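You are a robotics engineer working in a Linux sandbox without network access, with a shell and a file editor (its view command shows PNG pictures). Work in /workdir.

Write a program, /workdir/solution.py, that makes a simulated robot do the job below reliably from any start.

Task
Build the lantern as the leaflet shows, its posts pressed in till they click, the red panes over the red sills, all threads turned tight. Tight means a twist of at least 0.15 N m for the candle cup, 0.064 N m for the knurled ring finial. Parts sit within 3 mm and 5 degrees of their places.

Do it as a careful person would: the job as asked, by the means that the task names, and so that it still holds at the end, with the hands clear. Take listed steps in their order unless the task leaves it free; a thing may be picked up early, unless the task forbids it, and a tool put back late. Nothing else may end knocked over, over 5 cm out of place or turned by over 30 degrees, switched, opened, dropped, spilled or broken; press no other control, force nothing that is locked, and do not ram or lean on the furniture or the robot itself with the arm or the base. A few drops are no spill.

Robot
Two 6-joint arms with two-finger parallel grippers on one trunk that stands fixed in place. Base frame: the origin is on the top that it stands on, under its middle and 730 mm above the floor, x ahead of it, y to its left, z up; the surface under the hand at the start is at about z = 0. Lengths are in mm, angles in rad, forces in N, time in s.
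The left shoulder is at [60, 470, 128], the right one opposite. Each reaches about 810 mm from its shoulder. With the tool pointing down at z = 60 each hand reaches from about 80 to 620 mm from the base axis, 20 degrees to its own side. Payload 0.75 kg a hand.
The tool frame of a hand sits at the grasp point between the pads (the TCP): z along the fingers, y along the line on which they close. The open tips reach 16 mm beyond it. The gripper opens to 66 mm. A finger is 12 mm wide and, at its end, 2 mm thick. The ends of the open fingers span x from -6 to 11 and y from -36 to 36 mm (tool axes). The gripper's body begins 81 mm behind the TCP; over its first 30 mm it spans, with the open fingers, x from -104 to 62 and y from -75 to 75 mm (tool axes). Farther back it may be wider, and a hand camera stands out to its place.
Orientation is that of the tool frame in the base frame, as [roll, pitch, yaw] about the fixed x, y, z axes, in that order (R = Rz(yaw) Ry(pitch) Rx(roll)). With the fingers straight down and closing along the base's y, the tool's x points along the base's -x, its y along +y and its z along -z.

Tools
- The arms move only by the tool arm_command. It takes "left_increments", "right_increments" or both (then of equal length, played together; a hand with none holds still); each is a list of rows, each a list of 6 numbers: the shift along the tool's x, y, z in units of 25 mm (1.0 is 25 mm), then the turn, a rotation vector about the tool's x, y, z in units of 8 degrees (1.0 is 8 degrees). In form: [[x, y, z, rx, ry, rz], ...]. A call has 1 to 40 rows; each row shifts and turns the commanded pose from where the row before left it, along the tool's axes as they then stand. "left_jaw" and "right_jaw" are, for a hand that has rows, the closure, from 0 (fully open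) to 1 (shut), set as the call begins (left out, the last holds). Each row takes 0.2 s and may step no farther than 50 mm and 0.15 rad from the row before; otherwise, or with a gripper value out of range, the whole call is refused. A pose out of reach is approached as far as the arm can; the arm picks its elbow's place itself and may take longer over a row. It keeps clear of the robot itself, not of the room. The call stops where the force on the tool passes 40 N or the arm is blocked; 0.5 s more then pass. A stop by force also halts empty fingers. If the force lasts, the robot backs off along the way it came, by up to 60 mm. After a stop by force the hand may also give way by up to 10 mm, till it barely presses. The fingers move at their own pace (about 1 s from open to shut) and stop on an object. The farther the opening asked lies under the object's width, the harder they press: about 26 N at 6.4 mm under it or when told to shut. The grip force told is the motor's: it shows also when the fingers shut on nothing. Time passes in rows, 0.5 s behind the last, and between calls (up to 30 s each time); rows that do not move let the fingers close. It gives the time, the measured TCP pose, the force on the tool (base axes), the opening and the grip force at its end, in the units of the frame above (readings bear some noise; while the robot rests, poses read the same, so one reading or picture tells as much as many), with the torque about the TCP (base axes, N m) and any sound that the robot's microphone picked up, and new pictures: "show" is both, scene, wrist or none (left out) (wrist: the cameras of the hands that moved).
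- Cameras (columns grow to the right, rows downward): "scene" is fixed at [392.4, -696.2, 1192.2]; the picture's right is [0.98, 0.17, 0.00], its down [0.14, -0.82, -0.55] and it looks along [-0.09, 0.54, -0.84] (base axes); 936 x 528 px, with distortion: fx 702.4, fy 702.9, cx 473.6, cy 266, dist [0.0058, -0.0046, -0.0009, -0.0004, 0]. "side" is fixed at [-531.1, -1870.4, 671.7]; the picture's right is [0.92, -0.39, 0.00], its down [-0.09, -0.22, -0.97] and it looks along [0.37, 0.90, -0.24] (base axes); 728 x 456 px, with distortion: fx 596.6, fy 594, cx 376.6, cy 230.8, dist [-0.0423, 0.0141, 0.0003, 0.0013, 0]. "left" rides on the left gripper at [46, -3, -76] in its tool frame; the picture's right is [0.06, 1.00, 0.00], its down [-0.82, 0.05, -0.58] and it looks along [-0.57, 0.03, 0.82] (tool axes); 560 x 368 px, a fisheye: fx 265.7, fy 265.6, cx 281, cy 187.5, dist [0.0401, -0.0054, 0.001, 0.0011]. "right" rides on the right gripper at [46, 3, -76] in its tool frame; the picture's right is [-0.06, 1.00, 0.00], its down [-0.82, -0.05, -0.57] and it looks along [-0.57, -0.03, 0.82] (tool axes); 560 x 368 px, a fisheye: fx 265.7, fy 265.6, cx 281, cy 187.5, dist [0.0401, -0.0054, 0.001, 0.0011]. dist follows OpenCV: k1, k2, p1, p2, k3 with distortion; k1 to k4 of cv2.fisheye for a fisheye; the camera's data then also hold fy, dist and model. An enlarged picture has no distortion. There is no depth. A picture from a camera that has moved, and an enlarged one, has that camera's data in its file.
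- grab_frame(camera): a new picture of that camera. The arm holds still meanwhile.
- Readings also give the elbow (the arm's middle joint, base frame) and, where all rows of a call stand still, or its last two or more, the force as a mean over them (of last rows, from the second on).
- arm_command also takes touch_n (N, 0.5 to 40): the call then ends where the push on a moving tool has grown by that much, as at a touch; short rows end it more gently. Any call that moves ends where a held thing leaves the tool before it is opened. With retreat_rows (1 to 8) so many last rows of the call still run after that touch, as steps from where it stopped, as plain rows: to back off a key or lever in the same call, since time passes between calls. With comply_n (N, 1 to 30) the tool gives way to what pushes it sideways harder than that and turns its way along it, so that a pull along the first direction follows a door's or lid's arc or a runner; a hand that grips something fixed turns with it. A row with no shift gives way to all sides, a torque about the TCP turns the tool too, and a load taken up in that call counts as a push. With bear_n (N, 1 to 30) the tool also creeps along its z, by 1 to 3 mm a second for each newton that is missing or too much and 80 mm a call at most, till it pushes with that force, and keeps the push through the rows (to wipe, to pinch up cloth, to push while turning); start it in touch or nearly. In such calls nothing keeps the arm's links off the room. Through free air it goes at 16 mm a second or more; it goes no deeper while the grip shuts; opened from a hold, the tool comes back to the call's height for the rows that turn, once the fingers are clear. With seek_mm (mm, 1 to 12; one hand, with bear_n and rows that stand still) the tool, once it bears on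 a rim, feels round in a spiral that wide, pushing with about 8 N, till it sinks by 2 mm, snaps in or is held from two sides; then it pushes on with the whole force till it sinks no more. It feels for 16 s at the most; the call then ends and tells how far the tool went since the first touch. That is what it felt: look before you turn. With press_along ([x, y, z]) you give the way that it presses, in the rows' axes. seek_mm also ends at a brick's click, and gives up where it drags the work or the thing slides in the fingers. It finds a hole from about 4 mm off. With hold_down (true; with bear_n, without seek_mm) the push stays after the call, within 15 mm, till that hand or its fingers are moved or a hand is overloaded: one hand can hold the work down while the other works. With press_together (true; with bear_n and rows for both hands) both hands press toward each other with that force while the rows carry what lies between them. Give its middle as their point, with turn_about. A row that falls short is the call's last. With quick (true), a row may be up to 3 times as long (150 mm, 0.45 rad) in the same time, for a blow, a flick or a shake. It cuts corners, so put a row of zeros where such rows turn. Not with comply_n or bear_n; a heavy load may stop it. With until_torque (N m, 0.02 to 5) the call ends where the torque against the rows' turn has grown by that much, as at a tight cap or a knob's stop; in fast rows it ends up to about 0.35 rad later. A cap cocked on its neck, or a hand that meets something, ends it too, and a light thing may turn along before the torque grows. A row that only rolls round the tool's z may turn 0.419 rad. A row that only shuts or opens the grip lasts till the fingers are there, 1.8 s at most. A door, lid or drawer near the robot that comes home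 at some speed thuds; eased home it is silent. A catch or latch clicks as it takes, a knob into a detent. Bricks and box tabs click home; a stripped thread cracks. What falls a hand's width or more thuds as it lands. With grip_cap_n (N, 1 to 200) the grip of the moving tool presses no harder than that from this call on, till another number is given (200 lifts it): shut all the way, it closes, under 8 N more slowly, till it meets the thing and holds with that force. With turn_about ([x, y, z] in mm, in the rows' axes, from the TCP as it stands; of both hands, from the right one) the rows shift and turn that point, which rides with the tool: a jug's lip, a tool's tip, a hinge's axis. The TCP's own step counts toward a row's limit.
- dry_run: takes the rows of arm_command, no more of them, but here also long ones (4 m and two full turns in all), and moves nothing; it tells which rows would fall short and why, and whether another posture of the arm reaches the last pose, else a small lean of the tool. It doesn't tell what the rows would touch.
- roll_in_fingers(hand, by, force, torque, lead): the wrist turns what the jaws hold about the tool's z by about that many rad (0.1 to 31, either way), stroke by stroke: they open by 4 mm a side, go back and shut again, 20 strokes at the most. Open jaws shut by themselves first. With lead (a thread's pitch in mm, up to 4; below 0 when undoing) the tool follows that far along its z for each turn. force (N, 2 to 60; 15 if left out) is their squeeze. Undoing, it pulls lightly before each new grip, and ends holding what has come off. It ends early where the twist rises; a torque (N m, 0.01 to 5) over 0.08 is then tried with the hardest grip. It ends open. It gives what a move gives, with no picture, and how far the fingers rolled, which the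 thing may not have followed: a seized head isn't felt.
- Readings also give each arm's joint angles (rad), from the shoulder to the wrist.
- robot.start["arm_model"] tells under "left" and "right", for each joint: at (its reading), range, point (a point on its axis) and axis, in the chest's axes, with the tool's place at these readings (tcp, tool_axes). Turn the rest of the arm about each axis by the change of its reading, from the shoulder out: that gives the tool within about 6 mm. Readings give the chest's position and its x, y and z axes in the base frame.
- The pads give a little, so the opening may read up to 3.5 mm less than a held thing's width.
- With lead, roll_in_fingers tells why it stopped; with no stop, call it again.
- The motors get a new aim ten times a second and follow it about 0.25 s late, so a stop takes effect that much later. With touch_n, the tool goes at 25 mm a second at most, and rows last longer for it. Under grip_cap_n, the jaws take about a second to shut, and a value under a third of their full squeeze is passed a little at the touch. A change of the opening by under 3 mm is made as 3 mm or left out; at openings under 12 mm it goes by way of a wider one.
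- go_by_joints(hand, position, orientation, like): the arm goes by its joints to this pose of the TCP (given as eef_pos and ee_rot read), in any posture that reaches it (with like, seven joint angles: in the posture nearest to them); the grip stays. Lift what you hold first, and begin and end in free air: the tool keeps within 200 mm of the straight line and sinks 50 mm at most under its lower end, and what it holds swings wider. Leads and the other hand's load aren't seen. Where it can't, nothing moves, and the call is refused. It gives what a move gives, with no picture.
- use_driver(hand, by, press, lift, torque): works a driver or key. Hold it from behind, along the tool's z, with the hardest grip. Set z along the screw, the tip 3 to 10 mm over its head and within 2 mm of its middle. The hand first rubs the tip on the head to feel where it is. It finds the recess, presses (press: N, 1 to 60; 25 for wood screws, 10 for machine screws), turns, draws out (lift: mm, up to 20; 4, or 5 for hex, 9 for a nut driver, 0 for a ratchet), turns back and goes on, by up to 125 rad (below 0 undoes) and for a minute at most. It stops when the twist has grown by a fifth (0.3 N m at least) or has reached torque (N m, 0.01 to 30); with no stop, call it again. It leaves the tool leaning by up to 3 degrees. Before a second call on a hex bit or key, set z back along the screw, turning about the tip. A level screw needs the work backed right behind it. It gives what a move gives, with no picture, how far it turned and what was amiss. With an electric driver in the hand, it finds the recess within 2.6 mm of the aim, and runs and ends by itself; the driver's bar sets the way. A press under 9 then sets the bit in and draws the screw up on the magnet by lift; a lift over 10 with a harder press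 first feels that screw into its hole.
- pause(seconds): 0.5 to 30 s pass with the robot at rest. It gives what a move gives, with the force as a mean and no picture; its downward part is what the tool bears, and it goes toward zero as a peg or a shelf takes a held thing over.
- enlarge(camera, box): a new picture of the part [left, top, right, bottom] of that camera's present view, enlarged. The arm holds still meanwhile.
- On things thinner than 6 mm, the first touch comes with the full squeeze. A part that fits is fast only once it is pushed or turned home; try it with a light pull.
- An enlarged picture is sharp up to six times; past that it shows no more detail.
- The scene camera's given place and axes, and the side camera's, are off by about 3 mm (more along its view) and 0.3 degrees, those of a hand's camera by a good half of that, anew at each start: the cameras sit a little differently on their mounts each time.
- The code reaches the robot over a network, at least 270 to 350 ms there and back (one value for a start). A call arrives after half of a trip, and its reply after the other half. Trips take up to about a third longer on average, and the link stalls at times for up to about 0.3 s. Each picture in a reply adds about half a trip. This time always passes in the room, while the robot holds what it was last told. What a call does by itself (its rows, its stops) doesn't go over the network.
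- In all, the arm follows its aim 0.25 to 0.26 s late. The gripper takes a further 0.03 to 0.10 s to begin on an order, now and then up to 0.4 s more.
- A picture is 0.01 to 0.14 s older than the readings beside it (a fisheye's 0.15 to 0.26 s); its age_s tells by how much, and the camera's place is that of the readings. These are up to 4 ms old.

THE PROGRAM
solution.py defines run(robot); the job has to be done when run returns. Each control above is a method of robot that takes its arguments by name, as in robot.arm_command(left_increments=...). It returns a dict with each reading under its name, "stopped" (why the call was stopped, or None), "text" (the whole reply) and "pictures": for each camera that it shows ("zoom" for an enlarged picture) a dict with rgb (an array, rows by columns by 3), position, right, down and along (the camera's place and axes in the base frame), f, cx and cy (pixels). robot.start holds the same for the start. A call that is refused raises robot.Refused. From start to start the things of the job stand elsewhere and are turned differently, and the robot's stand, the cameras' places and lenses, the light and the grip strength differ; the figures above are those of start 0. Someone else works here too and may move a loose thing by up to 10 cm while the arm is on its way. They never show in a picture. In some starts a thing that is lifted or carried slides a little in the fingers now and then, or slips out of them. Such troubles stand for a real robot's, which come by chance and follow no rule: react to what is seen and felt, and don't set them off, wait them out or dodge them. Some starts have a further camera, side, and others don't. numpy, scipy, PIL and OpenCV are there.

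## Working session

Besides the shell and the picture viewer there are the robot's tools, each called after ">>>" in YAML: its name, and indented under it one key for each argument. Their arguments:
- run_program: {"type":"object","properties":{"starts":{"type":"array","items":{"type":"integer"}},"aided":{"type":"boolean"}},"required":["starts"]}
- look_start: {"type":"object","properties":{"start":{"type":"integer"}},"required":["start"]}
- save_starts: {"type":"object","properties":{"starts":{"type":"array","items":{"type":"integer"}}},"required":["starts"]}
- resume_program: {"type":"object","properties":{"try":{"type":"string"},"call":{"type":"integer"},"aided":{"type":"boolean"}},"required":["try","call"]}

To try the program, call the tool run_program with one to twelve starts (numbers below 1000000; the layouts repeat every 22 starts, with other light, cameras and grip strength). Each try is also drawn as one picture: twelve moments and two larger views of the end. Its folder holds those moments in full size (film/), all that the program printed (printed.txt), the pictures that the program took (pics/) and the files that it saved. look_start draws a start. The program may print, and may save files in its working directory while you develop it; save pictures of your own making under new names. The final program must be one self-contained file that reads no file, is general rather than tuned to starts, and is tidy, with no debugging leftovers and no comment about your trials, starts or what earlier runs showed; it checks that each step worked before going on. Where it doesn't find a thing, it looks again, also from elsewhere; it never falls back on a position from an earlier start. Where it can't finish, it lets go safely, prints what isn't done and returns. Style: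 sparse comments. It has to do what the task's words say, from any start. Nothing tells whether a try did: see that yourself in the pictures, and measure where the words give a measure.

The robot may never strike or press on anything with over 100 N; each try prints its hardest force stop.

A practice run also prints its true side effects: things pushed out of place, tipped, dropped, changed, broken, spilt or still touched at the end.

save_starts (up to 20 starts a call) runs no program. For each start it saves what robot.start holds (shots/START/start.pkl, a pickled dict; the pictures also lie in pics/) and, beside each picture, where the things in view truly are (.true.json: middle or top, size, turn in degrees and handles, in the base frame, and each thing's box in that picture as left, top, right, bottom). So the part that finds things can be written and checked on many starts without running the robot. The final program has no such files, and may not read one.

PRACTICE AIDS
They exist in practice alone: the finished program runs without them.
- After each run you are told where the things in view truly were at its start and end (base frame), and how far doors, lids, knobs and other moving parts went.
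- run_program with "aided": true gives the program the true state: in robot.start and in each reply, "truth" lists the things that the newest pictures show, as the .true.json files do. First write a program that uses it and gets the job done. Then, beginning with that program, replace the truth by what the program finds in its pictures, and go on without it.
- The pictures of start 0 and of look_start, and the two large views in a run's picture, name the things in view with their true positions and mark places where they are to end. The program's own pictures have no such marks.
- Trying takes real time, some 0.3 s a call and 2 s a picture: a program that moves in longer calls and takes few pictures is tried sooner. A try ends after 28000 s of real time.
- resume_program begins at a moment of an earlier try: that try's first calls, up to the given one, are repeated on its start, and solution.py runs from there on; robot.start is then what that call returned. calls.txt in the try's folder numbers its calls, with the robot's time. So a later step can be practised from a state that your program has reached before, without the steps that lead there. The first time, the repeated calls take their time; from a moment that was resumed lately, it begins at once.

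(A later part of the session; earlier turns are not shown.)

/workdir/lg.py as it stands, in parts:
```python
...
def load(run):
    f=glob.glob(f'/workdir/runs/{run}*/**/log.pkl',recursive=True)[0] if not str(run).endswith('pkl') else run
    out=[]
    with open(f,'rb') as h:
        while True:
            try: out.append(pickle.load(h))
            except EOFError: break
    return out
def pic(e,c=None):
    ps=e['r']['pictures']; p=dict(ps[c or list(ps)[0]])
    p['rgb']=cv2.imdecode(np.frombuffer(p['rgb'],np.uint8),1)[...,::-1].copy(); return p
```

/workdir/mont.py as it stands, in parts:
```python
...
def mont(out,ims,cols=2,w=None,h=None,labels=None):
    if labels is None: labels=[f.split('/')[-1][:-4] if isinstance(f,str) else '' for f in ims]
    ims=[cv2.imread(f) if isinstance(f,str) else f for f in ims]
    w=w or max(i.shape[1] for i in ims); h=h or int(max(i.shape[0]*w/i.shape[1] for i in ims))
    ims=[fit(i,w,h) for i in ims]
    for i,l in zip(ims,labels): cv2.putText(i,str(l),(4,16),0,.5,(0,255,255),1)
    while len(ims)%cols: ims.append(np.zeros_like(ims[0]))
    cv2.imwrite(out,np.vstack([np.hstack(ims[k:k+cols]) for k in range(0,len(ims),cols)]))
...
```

View /workdir/v/a.png

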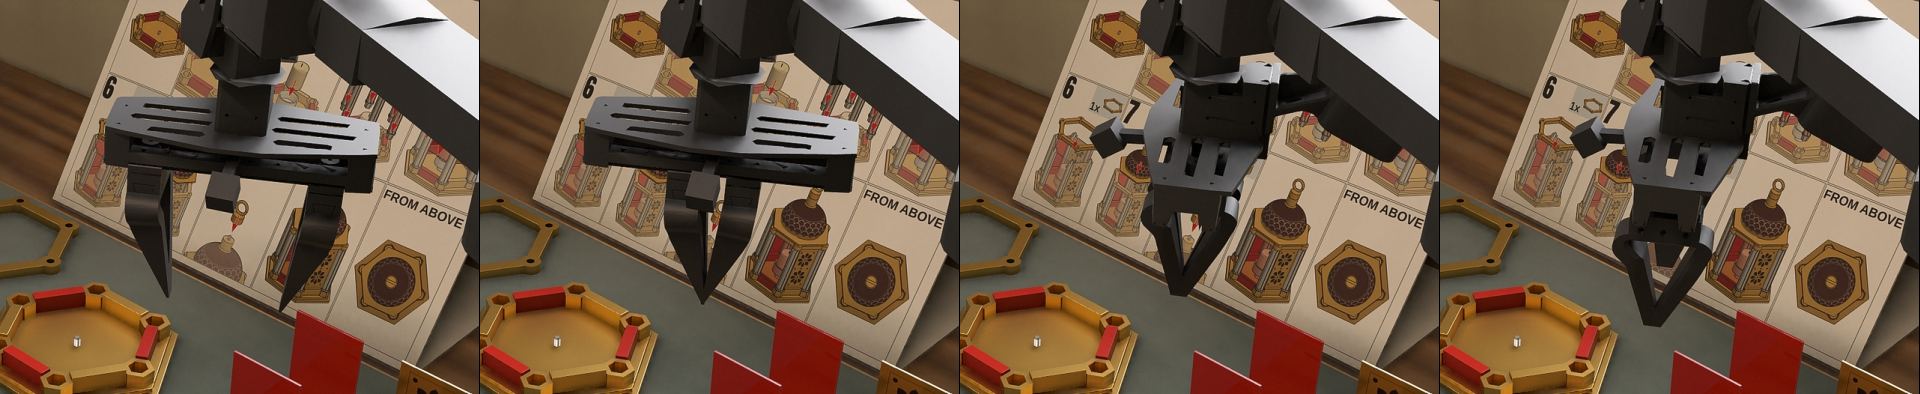

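```bash
cd /workdir && ls -la . src runs && wc -l src/*.py && cat src/a_core.py src/b_view.py
```

```text
.:
total 120
drwxr-xr-x  8 agent agent  4096 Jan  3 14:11 .
drwxr-xr-x 22 root  root   4096 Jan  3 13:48 ..
-rw-r--r--  1 agent agent  2655 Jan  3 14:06 dev.py
-rw-r--r--  1 agent agent  1599 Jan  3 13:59 exp1.py
-rw-r--r--  1 agent agent   997 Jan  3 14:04 exp2.py
-rw-r--r--  1 agent agent  2240 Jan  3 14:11 exp3.py
-rw-r--r--  1 agent agent   478 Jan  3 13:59 lg.py
-rw-r--r--  1 agent agent  1629 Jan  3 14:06 m_base.py
-rw-r--r--  1 agent agent  5069 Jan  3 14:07 m_parts.py
-rw-r--r--  1 agent agent  5027 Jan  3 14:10 m_parts2.py
-rw-r--r--  1 agent agent   935 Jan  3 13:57 mont.py
drwxr-xr-x  2 agent agent  4096 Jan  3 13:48 pics
-rw-r--r--  1 agent agent   970 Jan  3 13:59 rec.py
drwxr-xr-x 13 agent agent  4096 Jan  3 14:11 runs
drwxr-xr-x 24 agent agent  4096 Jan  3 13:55 shots
-rw-r--r--  1 agent agent 26167 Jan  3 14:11 solution.py
drwxr-xr-x  2 agent agent  4096 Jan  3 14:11 src
drwxr-xr-x  3 agent agent  4096 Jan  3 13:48 start0
-rw-r--r--  1 agent agent   324 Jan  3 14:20 t1.py
-rw-r--r--  1 agent agent   227 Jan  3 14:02 t2.py
-rw-r--r--  1 agent agent   783 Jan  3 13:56 tab.py
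drwxr-xr-x  2 agent agent  4096 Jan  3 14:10 v

runs:
total 52
drwxr-xr-x 13 agent agent 4096 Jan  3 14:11 .
drwxr-xr-x  8 agent agent 4096 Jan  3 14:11 ..
drwxr-xr-x  3 agent agent 4096 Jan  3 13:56 003_start15
drwxr-xr-x  4 agent agent 4096 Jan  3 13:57 004_start14
drwxr-xr-x  4 agent agent 4096 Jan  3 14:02 005_start14
drwxr-xr-x  4 agent agent 4096 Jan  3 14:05 006_start11
drwxr-xr-x  4 agent agent 4096 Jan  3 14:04 006_start15
drwxr-xr-x  4 agent agent 4096 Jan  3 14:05 006_start19
drwxr-xr-x  4 agent agent 4096 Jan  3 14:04 006_start21
drwxr-xr-x  4 agent agent 4096 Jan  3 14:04 006_start7
drwxr-xr-x  4 agent agent 4096 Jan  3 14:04 006_start9
drwxr-xr-x  4 agent agent 4096 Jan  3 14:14 007_start11
drwxr-xr-x  4 agent agent 4096 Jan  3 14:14 007_start19

src:
total 36
drwxr-xr-x 2 agent agent  4096 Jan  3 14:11 .
drwxr-xr-x 8 agent agent  4096 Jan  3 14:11 ..
-rw-r--r-- 1 agent agent  3305 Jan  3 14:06 a_core.py
-rw-r--r-- 1 agent agent  2744 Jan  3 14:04 b_view.py
-rw-r--r-- 1 agent agent 11699 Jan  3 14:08 c_fit.py
-rw-r--r-- 1 agent agent  5209 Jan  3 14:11 d_parts.py
  122 src/a_core.py
   65 src/b_view.py
  243 src/c_fit.py
  135 src/d_parts.py
  565 total
import time

import cv2
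import numpy as np
from scipy import ndimage, optimize
from scipy.spatial import ConvexHull
from scipy.spatial.transform import Rotation

DEG = np.pi / 180
EX, EY, EZ = np.eye(3)
JOINTS = [0, 1, 3, 4, 5, 6]


# ---------------------------------------------------------------- geometry

def rot(v):
    return Rotation.from_rotvec(v).as_matrix()


def rotvec(R):
    return Rotation.from_matrix(R).as_rotvec()


def rz(a):
    return rot(EZ * a)


def pose(R=None, p=(0, 0, 0)):
    T = np.eye(4)
    if R is not None:
        T[:3, :3] = R
    T[:3, 3] = p
    return T


def shift(x=0.0, y=0.0, z=0.0):
    return pose(None, (x, y, z))


def inv(T):
    return pose(T[:3, :3].T, -T[:3, :3].T @ T[:3, 3])


def apply(T, P):
    return np.asarray(P, float) @ T[:3, :3].T + T[:3, 3]


def unit(v):
    v = np.asarray(v, float)
    return v / np.maximum(np.linalg.norm(v, axis=-1, keepdims=True), 1e-12)


def wrap(a, period=2 * np.pi):
    return (a + period / 2) % period - period / 2


def heading(v):
    return np.arctan2(v[1], v[0])


def polar(r, a, z=0.0):
    return np.stack(np.broadcast_arrays(r * np.cos(a), r * np.sin(a), z), -1).astype(float)


def down(yaw=0.0, lean=0.0):
    """Tool axes with the fingers down; the camera looks toward yaw, and lean tips the fingers that way."""
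    return rz(yaw) @ rot(EY * (np.pi - lean))


def between(A, B, t):
    R = rot(t * rotvec(B[:3, :3] @ A[:3, :3].T)) @ A[:3, :3]
    return pose(R, A[:3, 3] + t * (B[:3, 3] - A[:3, 3]))


def gap(A, B):
    """Shift and turn, in base axes, that take pose A to pose B."""
    return np.r_[B[:3, 3] - A[:3, 3], rotvec(B[:3, :3] @ A[:3, :3].T)]


def moved(T, d):
    return pose(rot(d[3:]) @ T[:3, :3], T[:3, 3] + d[:3])


class Chain:
    """Kinematics of one arm."""

    def __init__(self, model, chest):
        self.q0 = np.array(model['at'])[JOINTS]
        self.points = apply(chest, np.array(model['point'])[JOINTS])
        self.axes = unit(np.array(model['axis'])[JOINTS] @ chest[:3, :3].T)
        self.limits = np.array(model['range'])[JOINTS]
        axes = Rotation.from_matrix(np.array(model['tool_axes']).T).as_matrix()
        self.tool = chest @ pose(axes, model['tcp'])

    def frames(self, q):
        turns = Rotation.from_rotvec(self.axes * (q - self.q0)[:, None]).as_matrix()
        R, p, points, axes = np.eye(3), np.zeros(3), [], []
        for turn, point, axis in zip(turns, self.points, self.axes):
            points.append(R @ point + p)
            axes.append(R @ axis)
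            p = p + R @ (point - turn @ point)
            R = R @ turn
        return pose(R, p) @ self.tool, np.array(points), np.array(axes)

    def fk(self, q):
        return self.frames(q)[0]

    def jacobian(self, q):
        T, points, axes = self.frames(q)
        return T, np.vstack([np.cross(axes, T[:3, 3] - points).T, axes.T])

    def ik(self, goal, q):
        q = np.array(q, float)
        w = np.array([1, 1, 1, 200, 200, 200.0])
        for _ in range(60):
            T, J = self.jacobian(q)
            e, J = gap(T, goal) * w, J * w[:, None]
            if np.abs(e).max() < 1e-3:
                return q
            step = np.linalg.solve(J.T @ J + np.eye(6), J.T @ e)
            q += step * min(1, 0.4 / max(np.abs(step).max(), 1e-9))
        return None


# ---------------------------------------------------------------- pictures

class View:
    """One picture and its camera; T is the camera's pose in the base frame."""

    def __init__(self, data):
        self.rgb = data.get('rgb')
        self.size = np.array(self.rgb.shape[1::-1])
        self.f = np.array([data['f'], data.get('fy', data['f'])])
        self.c = np.array([data['cx'], data['cy']])
        self.kind, self.dist = data.get('model'), np.array(data.get('dist', ()), float)
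        axes = np.array([data['right'], data['down'], data['along']], float).T
        self.told = pose(Rotation.from_matrix(axes).as_matrix(), data['position'])
        self.T = self.told.copy()
        self.blockers = []

    def pixels(self, C):
        z = np.maximum(C[..., 2:], 1e-3)
        xy = C[..., :2] / z
        if self.kind == 'fisheye':
            r = np.maximum(np.linalg.norm(C[..., :2], axis=-1, keepdims=True), 1e-9)
            t = np.minimum(np.arctan2(r, C[..., 2:]), 1.7)
            xy = C[..., :2] / r * t * np.polyval(np.r_[self.dist[::-1], 1], t * t)
        elif self.kind:
            k1, k2, p1, p2, k3 = self.dist
            x, y = np.moveaxis(np.clip(xy, -1.3, 1.3), -1, 0)
            r2 = x * x + y * y
            g = r2 * (k1 + r2 * (k2 + r2 * k3))
            xy = xy + np.stack([x * g + 2 * p1 * x * y + p2 * (r2 + 2 * x * x),
                                y * g + 2 * p2 * x * y + p1 * (r2 + 2 * y * y)], -1)
        return xy * self.f + self.c

    def project(self, P):
        return self.pixels(apply(inv(self.T), P))

    def rays(self, uv):
        uv = np.asarray(uv, float)
        flat = uv.reshape(-1, 1, 2)
        K = np.array([[self.f[0], 0, self.c[0]], [0, self.f[1], self.c[1]], [0, 0, 1]])
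        if self.kind == 'fisheye':
            xy = cv2.fisheye.undistortPoints(flat, K, self.dist)
        else:
            xy = cv2.undistortPoints(flat, K, self.dist if self.kind else None)
        d = np.c_[xy.reshape(-1, 2), np.ones(len(flat))] @ self.T[:3, :3].T
        return unit(d).reshape(uv.shape[:-1] + (3,))

    def on_plane(self, uv, z):
        d = self.rays(uv)
        return self.T[:3, 3] + d * ((z - self.T[2, 3]) / d[..., 2:])

    def inside(self, uv, margin=0):
        return ((uv >= margin) & (uv <= self.size - 1 - margin)).all(-1)

    def scale(self, p):
        """Pixels to the millimetre at point p."""
        C = apply(inv(self.T), p)
        return self.f[0] / max(np.linalg.norm(C) if self.kind == 'fisheye' else C[2], 1)

    def box(self, points, margin=4):
        uv = self.project(points)
        lo = np.clip(uv.min(0) - margin, 0, self.size - 24)
        hi = np.clip(uv.max(0) + margin, lo + 24, self.size)
        return [int(v) for v in np.r_[lo, hi]]
```

```bash
cd /workdir && cat src/c_fit.py src/d_parts.py
```

```text
# ---------------------------------------------------------------- edge models

def polygon(r, n, z=0.0, turn=0.0, at=(0, 0, 0)):
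    return polar(r, turn + np.arange(n) * 2 * np.pi / n, z) + at


def rectangle(x, y, z=0.0):
    return np.array([[x, y, z], [-x, y, z], [-x, -y, z], [x, -y, z]], float)


class Shape:
    """Edges that show in pictures, round walls that show as outlines, and convex solids that hide things."""

    def __init__(self):
        self.lines, self.walls, self.tubes, self.solids = [], [], [], []

    def line(self, a, b, weight=1.0):
        self.lines.append(np.r_[a, b, weight])

    def loop(self, points, weight=1.0):
        for a, b in zip(points, np.roll(points, -1, 0)):
            self.line(a, b, weight)

    def circle(self, r, z, weight=1.0, at=(0, 0, 0)):
        self.loop(polygon(r * 1.002, 40, z, at=at), weight)

    def solid(self, points):
        planes = ConvexHull(points).equations
        self.solids.append(planes[np.unique(planes.round(3) + 0.0, axis=0, return_index=True)[1]])

    def prism(self, low, high, top=1.0, sides=1.0, foot=0.0):
        self.solid(np.vstack([low, high]))
        for points, weight in ((high, top), (low, foot)):
            if weight:
                self.loop(points, weight)
        for a, b in zip(low, high) if sides else ():
            self.line(a, b, sides)

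    def wall(self, profile, weight=1.0, solid=True, at=(0, 0, 0)):
        """A smooth round wall through the points (r, z), about an axis along z."""
        r, z = np.array(profile, float).T
        slope = np.gradient(r, z)
        for i in range(len(r) - 1 if weight else 0):
            self.walls.append([r[i], z[i], slope[i], r[i + 1], z[i + 1], slope[i + 1], weight, at[0], at[1]])
        if solid:
            self.solid(np.vstack([polygon(a, 14, b, at=at) for a, b in profile]))

    def tube(self, points, r, weight=1.0):
        self.tubes += [np.r_[a, b, weight, r] for a, b in zip(points[:-1], points[1:])]

    def done(self):
        self.lines, self.walls = np.reshape(self.lines, (-1, 7)), np.reshape(self.walls, (-1, 9))
        self.tubes = np.reshape(self.tubes, (-1, 8))
        return self

    def segments(self, eye):
        r0, z0, s0, r1, z1, s1, weight, x, y = self.walls.T
        ex, ey, at = eye[0] - x, eye[1] - y, np.c_[x, y, 0 * x]
        c0, c1 = ((r + s * (eye[2] - z)) / np.maximum(np.hypot(ex, ey), 1e-6) for r, z, s in ((r0, z0, s0), (r1, z1, s1)))
        weight = weight * (np.maximum(np.abs(c0), np.abs(c1)) < 0.98)
        A, B = self.tubes[:, :3], self.tubes[:, 3:6]
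        aside = unit(np.cross(B - A, eye - (A + B) / 2)) * self.tubes[:, 7:]
        out = [self.lines]
        for side in (-1, 1):
            a0, a1 = (np.arctan2(ey, ex) + side * np.arccos(np.clip(c, -1, 1)) for c in (c0, c1))
            out.append(np.c_[polar(r0, a0, z0) + at, polar(r1, a1, z1) + at, weight])
            out.append(np.c_[A + side * aside, B + side * aside, self.tubes[:, 6]])
        return np.vstack(out)

    def hides(self, eye, P, margin=-0.25):
        hidden = np.zeros(len(P), bool)
        for planes in self.solids:
            far = planes[:, :3] @ eye + planes[:, 3] - margin
            near = P @ planes[:, :3].T + planes[:, 3] - margin
            maybe = ~hidden & ~((near > 0) & (far > 0)).any(1)
            if maybe.any():
                near = near[maybe]
                t = near / np.where(np.abs(near - far) < 1e-9, 1e-9, near - far)
                hidden[maybe] = np.where(near > 0, t, 0).max(1) < np.where(far > 0, t, 1).min(1)
        return hidden


def outline(view, shape, T, others=(), step=5.0, clip=True):
    """Visible edge points of a shape at pose T: points, directions (both in base axes) and weights."""
    eye = view.T[:3, 3]
    S = shape.segments(apply(inv(T), eye))
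    S = S[S[:, 6] > 0]
    A, B = apply(T, S[:, :3]), apply(T, S[:, 3:6])
    a, b = view.project(A), view.project(B)
    ends = np.r_[0, np.cumsum(np.minimum(np.linalg.norm(b - a, axis=1), 1500))]
    at = np.arange(0.5 * step, ends[-1], step)
    index = np.searchsorted(ends, at) - 1
    t = (at - ends[index]) / np.maximum(np.diff(ends)[index], 1e-9)
    D = (B - A)[index]
    P, weight = A[index] + D * t[:, None], S[index, 6]
    keep = apply(inv(view.T), P)[:, 2] > 10
    if clip:
        keep &= view.inside(view.project(P), 4)
    blockers = [(shape, T, -0.25)] + [(s, U, -0.25) for s, U in others if s is not shape or U is not T]
    for s, U, margin in blockers + [(s, view.T @ U, 0.0) for s, U in view.blockers]:
        keep[keep] = ~s.hides(apply(inv(U), eye), apply(inv(U), P[keep]), margin)
    return P[keep], unit(D[keep]), weight[keep]


def smooth(view, blur):
    cache = view.__dict__.setdefault('smoothed', {})
    if blur not in cache:
        cache[blur] = cv2.GaussianBlur(np.log(view.rgb.astype(np.float32) + 40), (0, 0), blur)
    return cache[blur]


def edge_maps(view, spread):
    """How clearly an edge of each of 8 directions passes within some pixels of each pixel."""
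    cache = view.__dict__.setdefault('maps', {})
    if spread not in cache:
        image = smooth(view, 1.0)
        gx, gy = (cv2.Sobel(image, cv2.CV_32F, i, 1 - i) / 8 for i in (1, 0))
        xx, yy, xy = (cv2.GaussianBlur(v.sum(2), (0, 0), 0.8) for v in (gx * gx, gy * gy, gx * gy))
        size, angle = np.sqrt(np.hypot(xx - yy, 2 * xy)), np.arctan2(2 * xy, xx - yy)
        clear = size ** 2 / (size ** 2 + (0.03 + 2 * np.median(size)) ** 2)
        disc = cv2.getStructuringElement(cv2.MORPH_ELLIPSE, (2 * int(spread * 0.6) + 1,) * 2)
        maps = np.array([cv2.GaussianBlur(cv2.dilate(clear * np.maximum(np.cos(angle - k * np.pi / 4), 0) ** 2, disc),
                                          (0, 0), 0.5 * spread) for k in range(8)], np.float32)
        cache[spread] = maps - 0.7 * maps.mean(0)
    return cache[spread]


def normals(view, P, D):
    uv = view.project(P)
    along = unit(view.project(P + 0.2 * D) - uv)
    return uv, along, along[..., ::-1] * [-1, 1]


def match(view, P, D, weight, motions, spread):
    """Scores many rigid motions of a set of edge points."""
    maps = edge_maps(view, spread)
    normal = normals(view, P, D)[2]
    bins = np.round(np.arctan2(normal[:, 1], normal[:, 0]) * 8 / np.pi).astype(int) % 8
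    M = (inv(view.T) @ motions).astype(np.float32)
    uv = view.pixels(np.einsum('hij,nj->hni', M[:, :3, :3], P.astype(np.float32), optimize=True) + M[:, None, :3, 3])
    u, v = np.moveaxis(np.clip(np.rint(uv), 0, view.size - 1).astype(int), -1, 0)
    return (maps[bins, v, u] * view.inside(uv, 2)) @ weight


def edge_candidates(view, uv, along, normal, reach, count=5):
    """Offsets and clearness of the strongest edges across each model edge."""
    blur = 0.7 if reach < 9 else 1.0 if reach < 20 else 1.6
    d = np.arange(-np.ceil(reach) - 2, np.ceil(reach) + 3)
    grid = uv[:, None] + normal[:, None] * d[:, None]
    profile = sum(cv2.remap(smooth(view, blur), (grid + s * blur * along[:, None]).astype(np.float32), None,
                            cv2.INTER_CUBIC, borderMode=cv2.BORDER_REPLICATE) for s in (-3, -1.5, 0, 1.5, 3)) / 5
    g = np.linalg.norm(profile[:, 2:] - profile[:, :-2], axis=2) * blur
    a, b, c = g[:, :-2], g[:, 1:-1], g[:, 2:]
    offset = d[2:-2] + np.clip(0.5 * (a - c) / np.minimum(a - 2 * b + c, -1e-9), -0.5, 0.5)
    floor = 0.02 + 2 * np.percentile(g, 30)
    clear = b * b / (b * b + floor ** 2) * (b >= a) * (b > c) * (0.4 + 0.6 * b / (b.max(1, keepdims=True) + 1e-9))
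    best = np.argsort(-clear, 1)[:, :count]
    return np.take_along_axis(offset, best, 1), np.take_along_axis(clear, best, 1)


def motion(frame, x):
    """Rigid motions from shifts and turns along a frame's axes."""
    x = np.asarray(x, float)
    M = np.broadcast_to(np.eye(4), x.shape[:-1] + (4, 4)).copy()
    M[..., :3, :3], M[..., :3, 3] = rot(x[..., 3:]), x[..., :3]
    return frame @ M @ inv(frame)


class Fit:
    """Moves a rigid group of things, [(shape, pose)], till its edges lie on those of the pictures.

    sigma says how far it may be off along and about the axes of frame."""

    def __init__(self, views, things, frame, sigma, others=(), search=True, reach=None):
        self.views, self.things, self.frame, self.others = views, things, frame, list(others)
        self.sigma = np.maximum(np.asarray(sigma, float), 1e-6)
        self.x, self.score, self.info, self.count = np.zeros(6), 0.0, np.zeros((6, 6)), 0
        if search:
            self.search()
        for reach, width in ((reach or 9, 0.35 * (reach or 9)), (5, 1.3), (3, 0.8)):
            self.refine(reach, width)
        self.M = motion(frame, self.x)
        self.T = self.M @ things[0][1]
        self.cov = np.linalg.inv(self.info + np.diag(self.sigma ** -2))

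    def samples(self, view, step, clip=True):
        M = motion(self.frame, self.x)
        things = [(s, M @ T) for s, T in self.things]
        parts = [outline(view, s, T, things + self.others, step, clip) for s, T in things]
        return [np.concatenate(v) for v in zip(*parts)]

    def slopes(self, view, P, normal):
        """Pixels across each edge for each unit of the six motions."""
        uv = view.project(P)
        g = np.stack([((view.project(P + 0.1 * e) - uv) * normal).sum(1) / 0.1 for e in np.eye(3)], 1)
        R = self.frame[:3, :3]
        return np.c_[g @ R, np.cross(P - self.frame[:3, 3] - R @ self.x[:3], g) @ R]

    def search(self, tries=1500):
        rng = np.random.default_rng(0)
        sets = []
        for view in self.views:
            P, D, w = self.samples(view, 6)
            if len(P) > 8:
                pick = rng.permutation(len(P))[:max(90, 260 // len(self.views))]
                sets.append((view, P[pick], D[pick], w[pick], self.slopes(view, P[pick], normals(view, P[pick], D[pick])[2])))
        if not sets:
            return
        J = np.vstack([s[4] for s in sets])
        H = J.T @ J / len(J)
        spread = np.sqrt(np.diag(H) @ self.sigma ** 2)
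        X, cov = np.zeros((1, 6)), np.diag((1.3 * self.sigma) ** 2)
        for tolerance in [t for t in (16, 10, 6, 4) if t < 0.8 * spread] + [2.5, 2.5]:
            X = np.vstack([X, X[rng.integers(len(X), size=tries)] + rng.normal(size=(tries, 6)) @ np.linalg.cholesky(cov).T])
            M = motion(self.frame, X)
            score = sum(match(v, P, D, w, M, tolerance) for v, P, D, w, _ in sets) / sum(s[3].sum() for s in sets)
            X = X[np.argsort(0.004 * ((X / self.sigma) ** 2).sum(1) - score)[:25]]
            cov = np.linalg.inv(H / (0.3 * tolerance) ** 2 + np.diag((0.5 * self.sigma) ** -2))
        self.x = X[0]

    def refine(self, reach, width):
        rows = []
        for view in self.views:
            P, D, w = self.samples(view, 5)
            if len(P):
                uv, along, normal = normals(view, P, D)
                rows.append((self.slopes(view, P, normal), w) + edge_candidates(view, uv, along, normal, reach))
        if not rows:
            return
        J, w, offset, clear = (np.concatenate(v) for v in zip(*rows))
        dx = np.zeros(6)
        for s in np.geomspace(width, 0.55 * width, 7):
            near = clear * np.exp(-0.5 * ((offset - (J @ dx)[:, None]) / s) ** 2) + 1e-12
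            found = near.sum(1)
            k = w * found / (found + 0.12) / (s * s * 12)
            self.info = (J * k[:, None]).T @ J
            target = (near * offset).sum(1) / found
            dx = np.linalg.solve(self.info + np.diag(self.sigma ** -2), (k * target) @ J - self.x / self.sigma ** 2)
        self.x = self.x + dx
        near = clear * np.exp(-0.5 * ((offset - (J @ dx)[:, None]) / 1.0) ** 2)
        self.score, self.count = np.minimum(1.5 * near.max(1), 1) @ w / w.sum(), len(w)


# ---------------------------------------------------------------- the kit's parts (mm)

BOARD_TOP = 10.0
POST_CIRCLE, SOCKET_FLOOR, SOCKET_TOP, SILL_TOP, STUD_TOP = 68.0, 8.0, 21.0, 23.8, 16.4
POST_LENGTH, POST_SHOULDER = 125.0, 116.0
PANE_HALF, PANE_HEIGHT = 29.0, 100.0
DOME_PLATE, DOME_NECK, DOME_STUD = 7.0, 85.0, 93.0
POST_HOLES = [(x, y) for y in (165, 225, 285) for x in (-50, -115)]
PANE_SLOTS = [(x, y) for y in (-200, -290) for x in (60, -15, -90)]
POST_RACK, PANE_RACK = (-82.5, 225, 57.5, 85, 12), (-15, -245, 95, 85, 20)


def board_shape():
    s = Shape()
    s.prism(rectangle(165, 410, -BOARD_TOP), rectangle(165, 410), 0.5, 0, 0.2)
    s.loop(rectangle(161, 406))
    for x, y, dx, dy, h in (POST_RACK, PANE_RACK):
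        s.prism(rectangle(dx, dy) + [x, y, 0], rectangle(dx, dy, h) + [x, y, 0], 1, 0.5, 0.3)
    return s.done()


def base_shape():
    s = Shape()
    s.prism(polygon(89.5, 6), polygon(89.5, 6, 4), 1, 0, 0.4)
    s.prism(polygon(83.2, 6, 4), polygon(83.2, 6, SOCKET_FLOOR), 0.4, 0, 0)
    for k in range(6):
        at = polar(POST_CIRCLE, k * 60 * DEG)
        corners = [polygon(r, 6, z, 30 * DEG, at) for r in (13.36, 8.24) for z in (SOCKET_FLOOR, SOCKET_TOP)]
        s.loop(corners[1])
        s.loop(corners[3], 1.5)
        for j in range(6):
            s.solid(np.vstack([c[[j - 1, j]] for c in corners]))
            s.line(corners[0][j], corners[1][j], 0.4)
        T = pose(rz((k * 60 + 30) * DEG)) @ shift(POST_CIRCLE * np.cos(30 * DEG))
        s.prism(apply(T, rectangle(4.85, 22.4, SOCKET_FLOOR)), apply(T, rectangle(4.85, 22.4, SILL_TOP)), 1, 0, 0)
    s.wall([(3, SOCKET_FLOOR), (3, STUD_TOP - 1)])
    s.circle(2, STUD_TOP)
    return s.done()


def post_shape():
    s = Shape()
    s.prism(polygon(7.9, 6, 0, 30 * DEG), polygon(7.9, 6, 12, 30 * DEG), 0, 0.5, 0.5)
    s.wall([(10.5, 12), (10.5, 13.5)], 0)
    s.circle(10.5, 13.5, 1.5)
    s.wall([(4.6, 13.5), (4.6, 110)], 0)
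    s.wall([(3, POST_SHOULDER), (3, 121)])
    s.wall([(3, 121), (0.8, POST_LENGTH)])
    for k in range(6):
        T = pose(rz((k * 60 + 30) * DEG))

        def pair(x, y, z):
            return [apply(T @ pose(rz(-side * 30 * DEG)), [x, side * y, z]) for side in (-1, 1)]
        low, high, top = pair(9.18, 1.56, 13.5), pair(9.18, 1.56, 109.6), pair(9.2, 2.95, POST_SHOULDER)
        ridge, tip = apply(T, [[9.67, 0, 13.5], [9.67, 0, POST_SHOULDER]]), apply(T, [5.9, 0, POST_SHOULDER])
        s.solid(np.vstack([low, high, top, ridge, tip, pair(4.6, 1.56, 13.5), pair(4.6, 1.56, 109.6)]))
        s.line(*ridge, 0.5)
        for a, b, c in zip(low, high, top):
            s.line(a, b)
            s.line(b, c)
        s.loop([ridge[1], top[0], tip, top[1]], 1.5)
    return s.done()


def pane_shape():
    s = Shape()
    s.prism(rectangle(1, PANE_HALF), rectangle(1, PANE_HALF, PANE_HEIGHT), 1, 1, 1)
    return s.done()


def ring_shape():
    s = Shape()
    for k in range(6):
        at = polar(POST_CIRCLE, k * 60 * DEG)
        s.wall([(9.8, 0), (9.8, 9)], 0.5, at=at)
        s.circle(3.75, 9, 2, at)
        T = pose(rz((k * 60 + 30) * DEG))
        s.solid(apply(T, [[x, y * x * 0.577, z] for x in (53.25, 64.6) for y in (-1, 1) for z in (0, 9)]))
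        for z, weight in ((9, 1), (0, 0.4)):
            arc = polar(9.8, (k * 60 + np.linspace(-85, 85, 14)) * DEG, z) + at
            for a, b in zip(arc[:-1], arc[1:]):
                s.line(a, b, weight)
            for x in (53.25, 64.6):
                s.line(apply(T, [x, -25, z]), apply(T, [x, 25, z]), weight)
    return s.done()


def dome_shape():
    s = Shape()
    s.prism(polygon(74, 6, DOME_PLATE), polygon(74, 6, 9.6), 1, 0, 0.7)
    s.wall([(47, 9.6), (49.6, 20), (51, 29), (47.7, 38), (41.3, 48), (27.2, 58), (14.3, 65.5)], 0.6)
    s.wall([(11.9, 68), (11.9, DOME_NECK)])
    s.wall([(3, DOME_NECK), (3, DOME_STUD - 1)])
    for r, z, weight in ((47.3, 9.6, 0.4), (38.85, 50.4, 0.6), (14.3, 65.5, 0.6), (11.9, 68, 0.6),
                         (11.9, DOME_NECK, 1.5), (2, DOME_STUD, 1.5)):
        s.circle(r, z, weight)
    return s.done()


def cup_shape():
    s = Shape()
    for r, z, weight in ((22.2, 30, 1.5), (19.9, 30, 1.5), (22.2, 12.8, 0.7), (11.1, 0, 0.4)):
        s.circle(r, z, weight)
    s.wall([(22.2, 12.8), (22.2, 30)], 0.7, solid=False)
    s.wall([(11.1, 0), (11.1, 12.8)], 0.5)
    s.wall([(22.2, 12.8), (22.2, 14)], 0)
    corners = [polygon(r, 12, z) for r in (22.2, 20.7) for z in (12.8, 30)]
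    for j in range(12):
        s.solid(np.vstack([c[[j - 1, j]] for c in corners]))
    return s.done()


def candle_shape():
    s = Shape()
    s.wall([(18.05, 1), (18.05, 44)])
    s.circle(17.8, 44.3)
    s.circle(17.9, 0.8)
    return s.done()


def finial_shape():
    s = Shape()
    s.wall([(12.1, 0), (12.1, 13.2)])
    s.wall([(12.1, 13.2), (4, 17)], 0)
    for r, z in ((12.1, 0), (12.1, 13.2), (3.7, 0)):
        s.circle(r, z)
    a = np.linspace(-60, 240, 25) * DEG
    s.tube(np.c_[11.2 * np.cos(a), 0 * a, 28 + 11.2 * np.sin(a)], 2.4)
    return s.done()


BOARD, BASE, POST, PANE, RING = board_shape(), base_shape(), post_shape(), pane_shape(), ring_shape()
DOME, CUP, CANDLE, FINIAL = dome_shape(), cup_shape(), candle_shape(), finial_shape()
```

```bash
cd /workdir && cat rec.py lg.py mont.py dev.py exp3.py
```

```text
class Recorder:
    def __init__(self, robot):
        import pickle
        self._r=robot; self.start=robot.start; self.Refused=robot.Refused; self._n=0; self._p=pickle
        self._f=open('log.pkl','wb'); self._dump('start',{},robot.start,0); self.note=None
    def _dump(self,name,kw,r,dt):
        r=dict(r)
        if r.get('pictures'):
            r['pictures']={c:{**p,'rgb':cv2.imencode('.jpg',np.ascontiguousarray(p['rgb'][...,::-1]),[cv2.IMWRITE_JPEG_QUALITY,97,cv2.IMWRITE_JPEG_SAMPLING_FACTOR,cv2.IMWRITE_JPEG_SAMPLING_FACTOR_444])[1].tobytes()} for c,p in r['pictures'].items()}
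        self._p.dump(dict(n=self._n,name=name,kw=kw,r=r,dt=dt,note=getattr(self,'note',None) if self._n else None),self._f); self._f.flush()
    def __getattr__(self,name):
        if name=='note': return None
        f=getattr(self._r,name)
        def g(**kw):
            t=time.time(); r=f(**kw); self._n+=1; self._dump(name,kw,r,time.time()-t); return r
        return g
import pickle,cv2,numpy as np,glob
def load(run):
    f=glob.glob(f'/workdir/runs/{run}*/**/log.pkl',recursive=True)[0] if not str(run).endswith('pkl') else run
    out=[]
    with open(f,'rb') as h:
        while True:
            try: out.append(pickle.load(h))
            except EOFError: break
    return out
def pic(e,c=None):
    ps=e['r']['pictures']; p=dict(ps[c or list(ps)[0]])
    p['rgb']=cv2.imdecode(np.frombuffer(p['rgb'],np.uint8),1)[...,::-1].copy(); return p
import cv2,glob,numpy as np,sys
def fit(im,w,h):
    s=min(w/im.shape[1],h/im.shape[0]); o=np.zeros((h,w,3),np.uint8); r=cv2.resize(im,None,fx=s,fy=s,interpolation=cv2.INTER_AREA if s<1 else cv2.INTER_CUBIC); o[:min(h,r.shape[0]),:min(w,r.shape[1])]=r[:h,:w]; return o
def mont(out,ims,cols=2,w=None,h=None,labels=None):
    if labels is None: labels=[f.split('/')[-1][:-4] if isinstance(f,str) else '' for f in ims]
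    ims=[cv2.imread(f) if isinstance(f,str) else f for f in ims]
    w=w or max(i.shape[1] for i in ims); h=h or int(max(i.shape[0]*w/i.shape[1] for i in ims))
    ims=[fit(i,w,h) for i in ims]
    for i,l in zip(ims,labels): cv2.putText(i,str(l),(4,16),0,.5,(0,255,255),1)
    while len(ims)%cols: ims.append(np.zeros_like(ims[0]))
    cv2.imwrite(out,np.vstack([np.hstack(ims[k:k+cols]) for k in range(0,len(ims),cols)]))
if __name__=='__main__':
    mont(sys.argv[1],sys.argv[4:],int(sys.argv[2]),int(sys.argv[3]))
import glob,sys,json,pickle
for _f in sorted(glob.glob('/workdir/src/*.py')): exec(compile(open(_f).read(),_f,'exec'))
from lg import *; from mont import *
np.set_printoptions(precision=2,suppress=True,linewidth=200)
def draw(view,things,others=(),k=1,crop=False,step=3,col=(255,255,0)):
    im=np.ascontiguousarray(view.rgb[...,::-1]); im=cv2.resize(im,None,fx=k,fy=k,interpolation=cv2.INTER_CUBIC); A=[]
    for s,T in things:
        P,D,w=outline(view,s,T,list(things)+list(others),step)
        if not len(P): continue
        uv=(view.project(P)+.5)*k-.5; A.append(uv)
        for p in uv: cv2.circle(im,(int(p[0]*16),int(p[1]*16)),8,col,-1,cv2.LINE_AA,4)
    if crop and A:
        A=np.vstack(A); lo=np.maximum(A.min(0)-25,0).astype(int); hi=(A.max(0)+25).astype(int); im=im[lo[1]:hi[1],lo[0]:hi[0]]
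    return im
def shapefit(make,p0,obs,free,iters=((6,2),(4,1.3),(3,.8),(3,.7)),psig=2.0,others=None):
    """obs: list of [view,T,sigma6]; joint fit of shape parameters and one pose a view"""
    p=dict(p0); n=len(free)
    for reach,width in iters:
        sh=make(**p); shs=[make(**{**p,k:p[k]+.05}) for k in free]; rows=[]
        for i,o in enumerate(obs):
            v,T,sg=o[:3]; eye=apply(inv(T),v.T[:3,3]); P,D,w=outline(v,sh,T,o[3] if len(o)>3 else (),4)
            S=sh.segments(eye); Po=apply(inv(T),P); A=S[:,:3]; d=S[:,3:6]-A
            t=np.clip(((Po[:,None]-A)*d).sum(2)/np.maximum((d*d).sum(1),1e-9),0,1); e=np.linalg.norm(A+t[...,None]*d-Po[:,None],axis=2)+(S[:,6]<=0)*9; ix=e.argmin(1); t=t[np.arange(len(ix)),ix][:,None]
            uv,al,no=normals(v,P,D); J=np.zeros((len(P),n+6*len(obs)))
            for j,s2 in enumerate(shs):
                S2=s2.segments(eye)[ix]; J[:,j]=((v.project(apply(T,S2[:,:3]*(1-t)+S2[:,3:6]*t))-uv)*no).sum(1)/.05
            F=Fit.__new__(Fit); F.frame=pose(None,T[:3,3]); F.x=np.zeros(6)
            J[:,n+6*i:n+6*i+6]=F.slopes(v,P,no); rows.append((J,w)+edge_candidates(v,uv,al,no,reach))
        J,w,off,cl=(np.concatenate(v) for v in zip(*rows)); dx=np.zeros(J.shape[1]); sig=np.r_[[psig]*n,np.concatenate([np.maximum(o[2],1e-6) for o in obs])]
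        for s in np.geomspace(width,.55*width,7):
            near=cl*np.exp(-.5*((off-(J@dx)[:,None])/s)**2)+1e-12; fo=near.sum(1); k=w*fo/(fo+.12)/(s*s*12)
            H=(J*k[:,None]).T@J+np.diag(sig**-2.); dx=np.linalg.solve(H,(k*(near*off).sum(1)/fo)@J)
        for j,k in enumerate(free): p[k]+=dx[j]
        for i,o in enumerate(obs): o[1]=moved(o[1],dx[n+6*i:n+6*i+6])
    sd=np.sqrt(np.diag(np.linalg.inv(H)))
    print(' '.join(f'{k}={p[k]:.2f}({sd[j]:.2f})' for j,k in enumerate(free)),'inl',(fo>.2).mean().round(2))
    return p

def rd(r,h): return pose(Rotation.from_euler('xyz',r[h+'_ee_rot']).as_matrix(),r[h+'_eef_pos'])
def rows_to(A,B,mm=25,rad=0.12):
    g=gap(A,B); n=int(max(1,np.ceil(np.linalg.norm(g[:3])/mm),np.ceil(np.linalg.norm(g[3:])/rad)))
    out=[];P=A
    for i in range(1,n+1):
        Q=between(A,B,i/n); D=inv(P)@Q; out.append([float(x) for x in np.r_[D[:3,3]/25,rotvec(D[:3,:3])/(8*DEG)]]); P=Q
    return out
def run(robot):
    robot=Recorder(robot)
    s=robot.start
    cmd={h:rd(s,h) for h in('left','right')}
    def go(h,T,**kw):
        rows=rows_to(cmd[h],T)+[[0]*6]*2; cmd[h]=T
        robot.note=('go',h,T)
        r=robot.arm_command(**{h+'_increments':rows},**kw)
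        if 'out of reach' in r['text'] or r['stopped']: print('short',r['stopped']); cmd[h]=rd(r,h)
        return r
    rng=np.random.default_rng(1)
    park={'left':pose(down(),[270,380,300]),'right':pose(down(),[270,-380,300])}
    for h in park: go(h,park[h])
    robot.grab_frame(camera='scene')
    for h,sg in(('left',1),('right',-1)):
        ch=Chain(s['arm_model'][h],pose(np.array(s['chest axes']).T,s['chest position']))
        n=0
        while n<(26 if h=='left' else 12):
            p=np.array([rng.uniform(230,420),sg*rng.uniform(-40,300),rng.uniform(190,270)])
            az=heading(p-[60,470*sg,0]); lean=rng.uniform(-.1,.6)
            T=pose(down(az,lean)@rz(rng.uniform(-1.2,1.2)),p); q=ch.ik(T,ch.q0)
            if q is None or q[2]<.5 or abs(q[3])>1: continue
            go(h,T,show='wrist'); n+=1
            if n%6==0:
                for j,d in((0,.05),(5,.1),(3,.08),(4,.08),(1,-.06)):
                    if n==6 or (n==12 and h=='left'):
                        for k in(1,-1):
                            q2=q.copy(); q2[j]+=d*k*(1 if j!=1 or k==1 else .5); go(h,ch.fk(q2)); go(h,T,show='wrist')
        go(h,park[h])
    v=View(s['pictures']['scene']); p=np.array([250,-150,230.]); az=heading(v.T[:3,3]-p)
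    for yaw,jaw in((az+np.pi,0),(az+np.pi,1),(az+np.pi/2,1),(az+np.pi/2,0)):
        r=go('right',pose(down(wrap(yaw)),p),right_jaw=jaw); robot.pause(seconds=1)
        robot.enlarge(camera='scene',box=v.box(p+np.array([[x,y,z] for x in(-70,70) for y in(-70,70) for z in(-10,130)])))
        robot.grab_frame(camera='right')
```

View /workdir/start0/pics/000_scene.png

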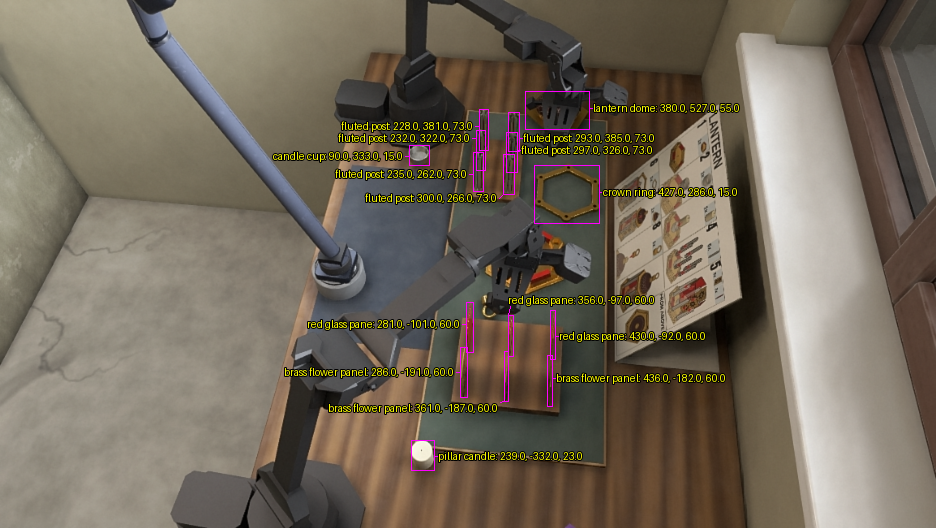

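```bash
cd /workdir && export OMP_NUM_THREADS=1 OPENBLAS_NUM_THREADS=1 && ls runs/007_start19 && cat > t1.py <<'E'
from dev import *
L=load('007_start19')
print(len(L))
ims=[];lab=[]
for e in L:
    if e['r'].get('pictures') and e['n']>3 and e['n']<104:
        ims.append(pic(e)['rgb'][...,::-1]); lab.append(e['n'])
print(lab)
mont('v/a.png',ims[::3][:20],4,400,labels=lab[::3][:20])
print(L[4]['r']['text'])
E
python3 t1.py; cat runs/007_start19/printed.txt | head -30; ls runs/007_start19/*.json runs/007_start19/*.txt
```

```text
calls.txt
film
film.png
log.pkl
pics
printed.txt
solution.py
120
[4, 5, 6, 7, 8, 9, 11, 13, 15, 17, 19, 21, 23, 25, 27, 29, 30, 31, 32, 33, 34, 35, 37, 39, 41, 43, 45, 47, 49, 51, 53, 55, 56, 57, 58, 59, 60, 61, 62, 63, 64, 65, 66, 67, 68, 69, 71, 72, 73, 74, 75, 76, 78, 80, 82, 84, 86, 88, 90, 92, 94, 96, 97, 98, 99, 100, 101, 102]
clock: 9.9
left_eef_pos: [327.1, 284.2, 206.2]
left_ee_rot: [-2.864, 0.508, 3.06]
left_contact_force: [1.8, 0.0, 1.1]
left_mean force: [1.15, -0.58, 1.67]
left_torque: [0.06, 0.13, 0.02]
left_grip_width: 66.0
left_grasp_force: 0.0
left_joint angles: [0.606, -0.457, 0.0, 2.192, 0.007, 0.834, 0.445]
left_elbow: [-5.0, 515.0, 424.0]
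right_eef_pos: [272.7, -380.0, 298.5]
right_ee_rot: [3.133, -0.002, 3.138]
right_contact_force: [3.2, 2.4, 1.6]
right_mean force: [2.94, 1.94, 1.97]
right_torque: [0.0, -0.14, 0.0]
right_grip_width: 66.0
right_grasp_force: 0.0
right_joint angles: [0.393, -0.396, 0.0, 1.73, 0.01, 1.806, 0.396]
right_elbow: [4.0, -493.0, 428.0]
left joints allow a turn about the tool's z of: [3.491, -2.618]
chest position: [-0.2, 0.0, 128.1]
chest axes: [[1.0, 0.0, 0.0], [0.0, 1.0, 0.0], [0.0, 0.0, 1.0]]
runs/007_start19/calls.txt
runs/007_start19/printed.txtls: cannot access 'runs/007_start19/*.json': No such file or directory
```

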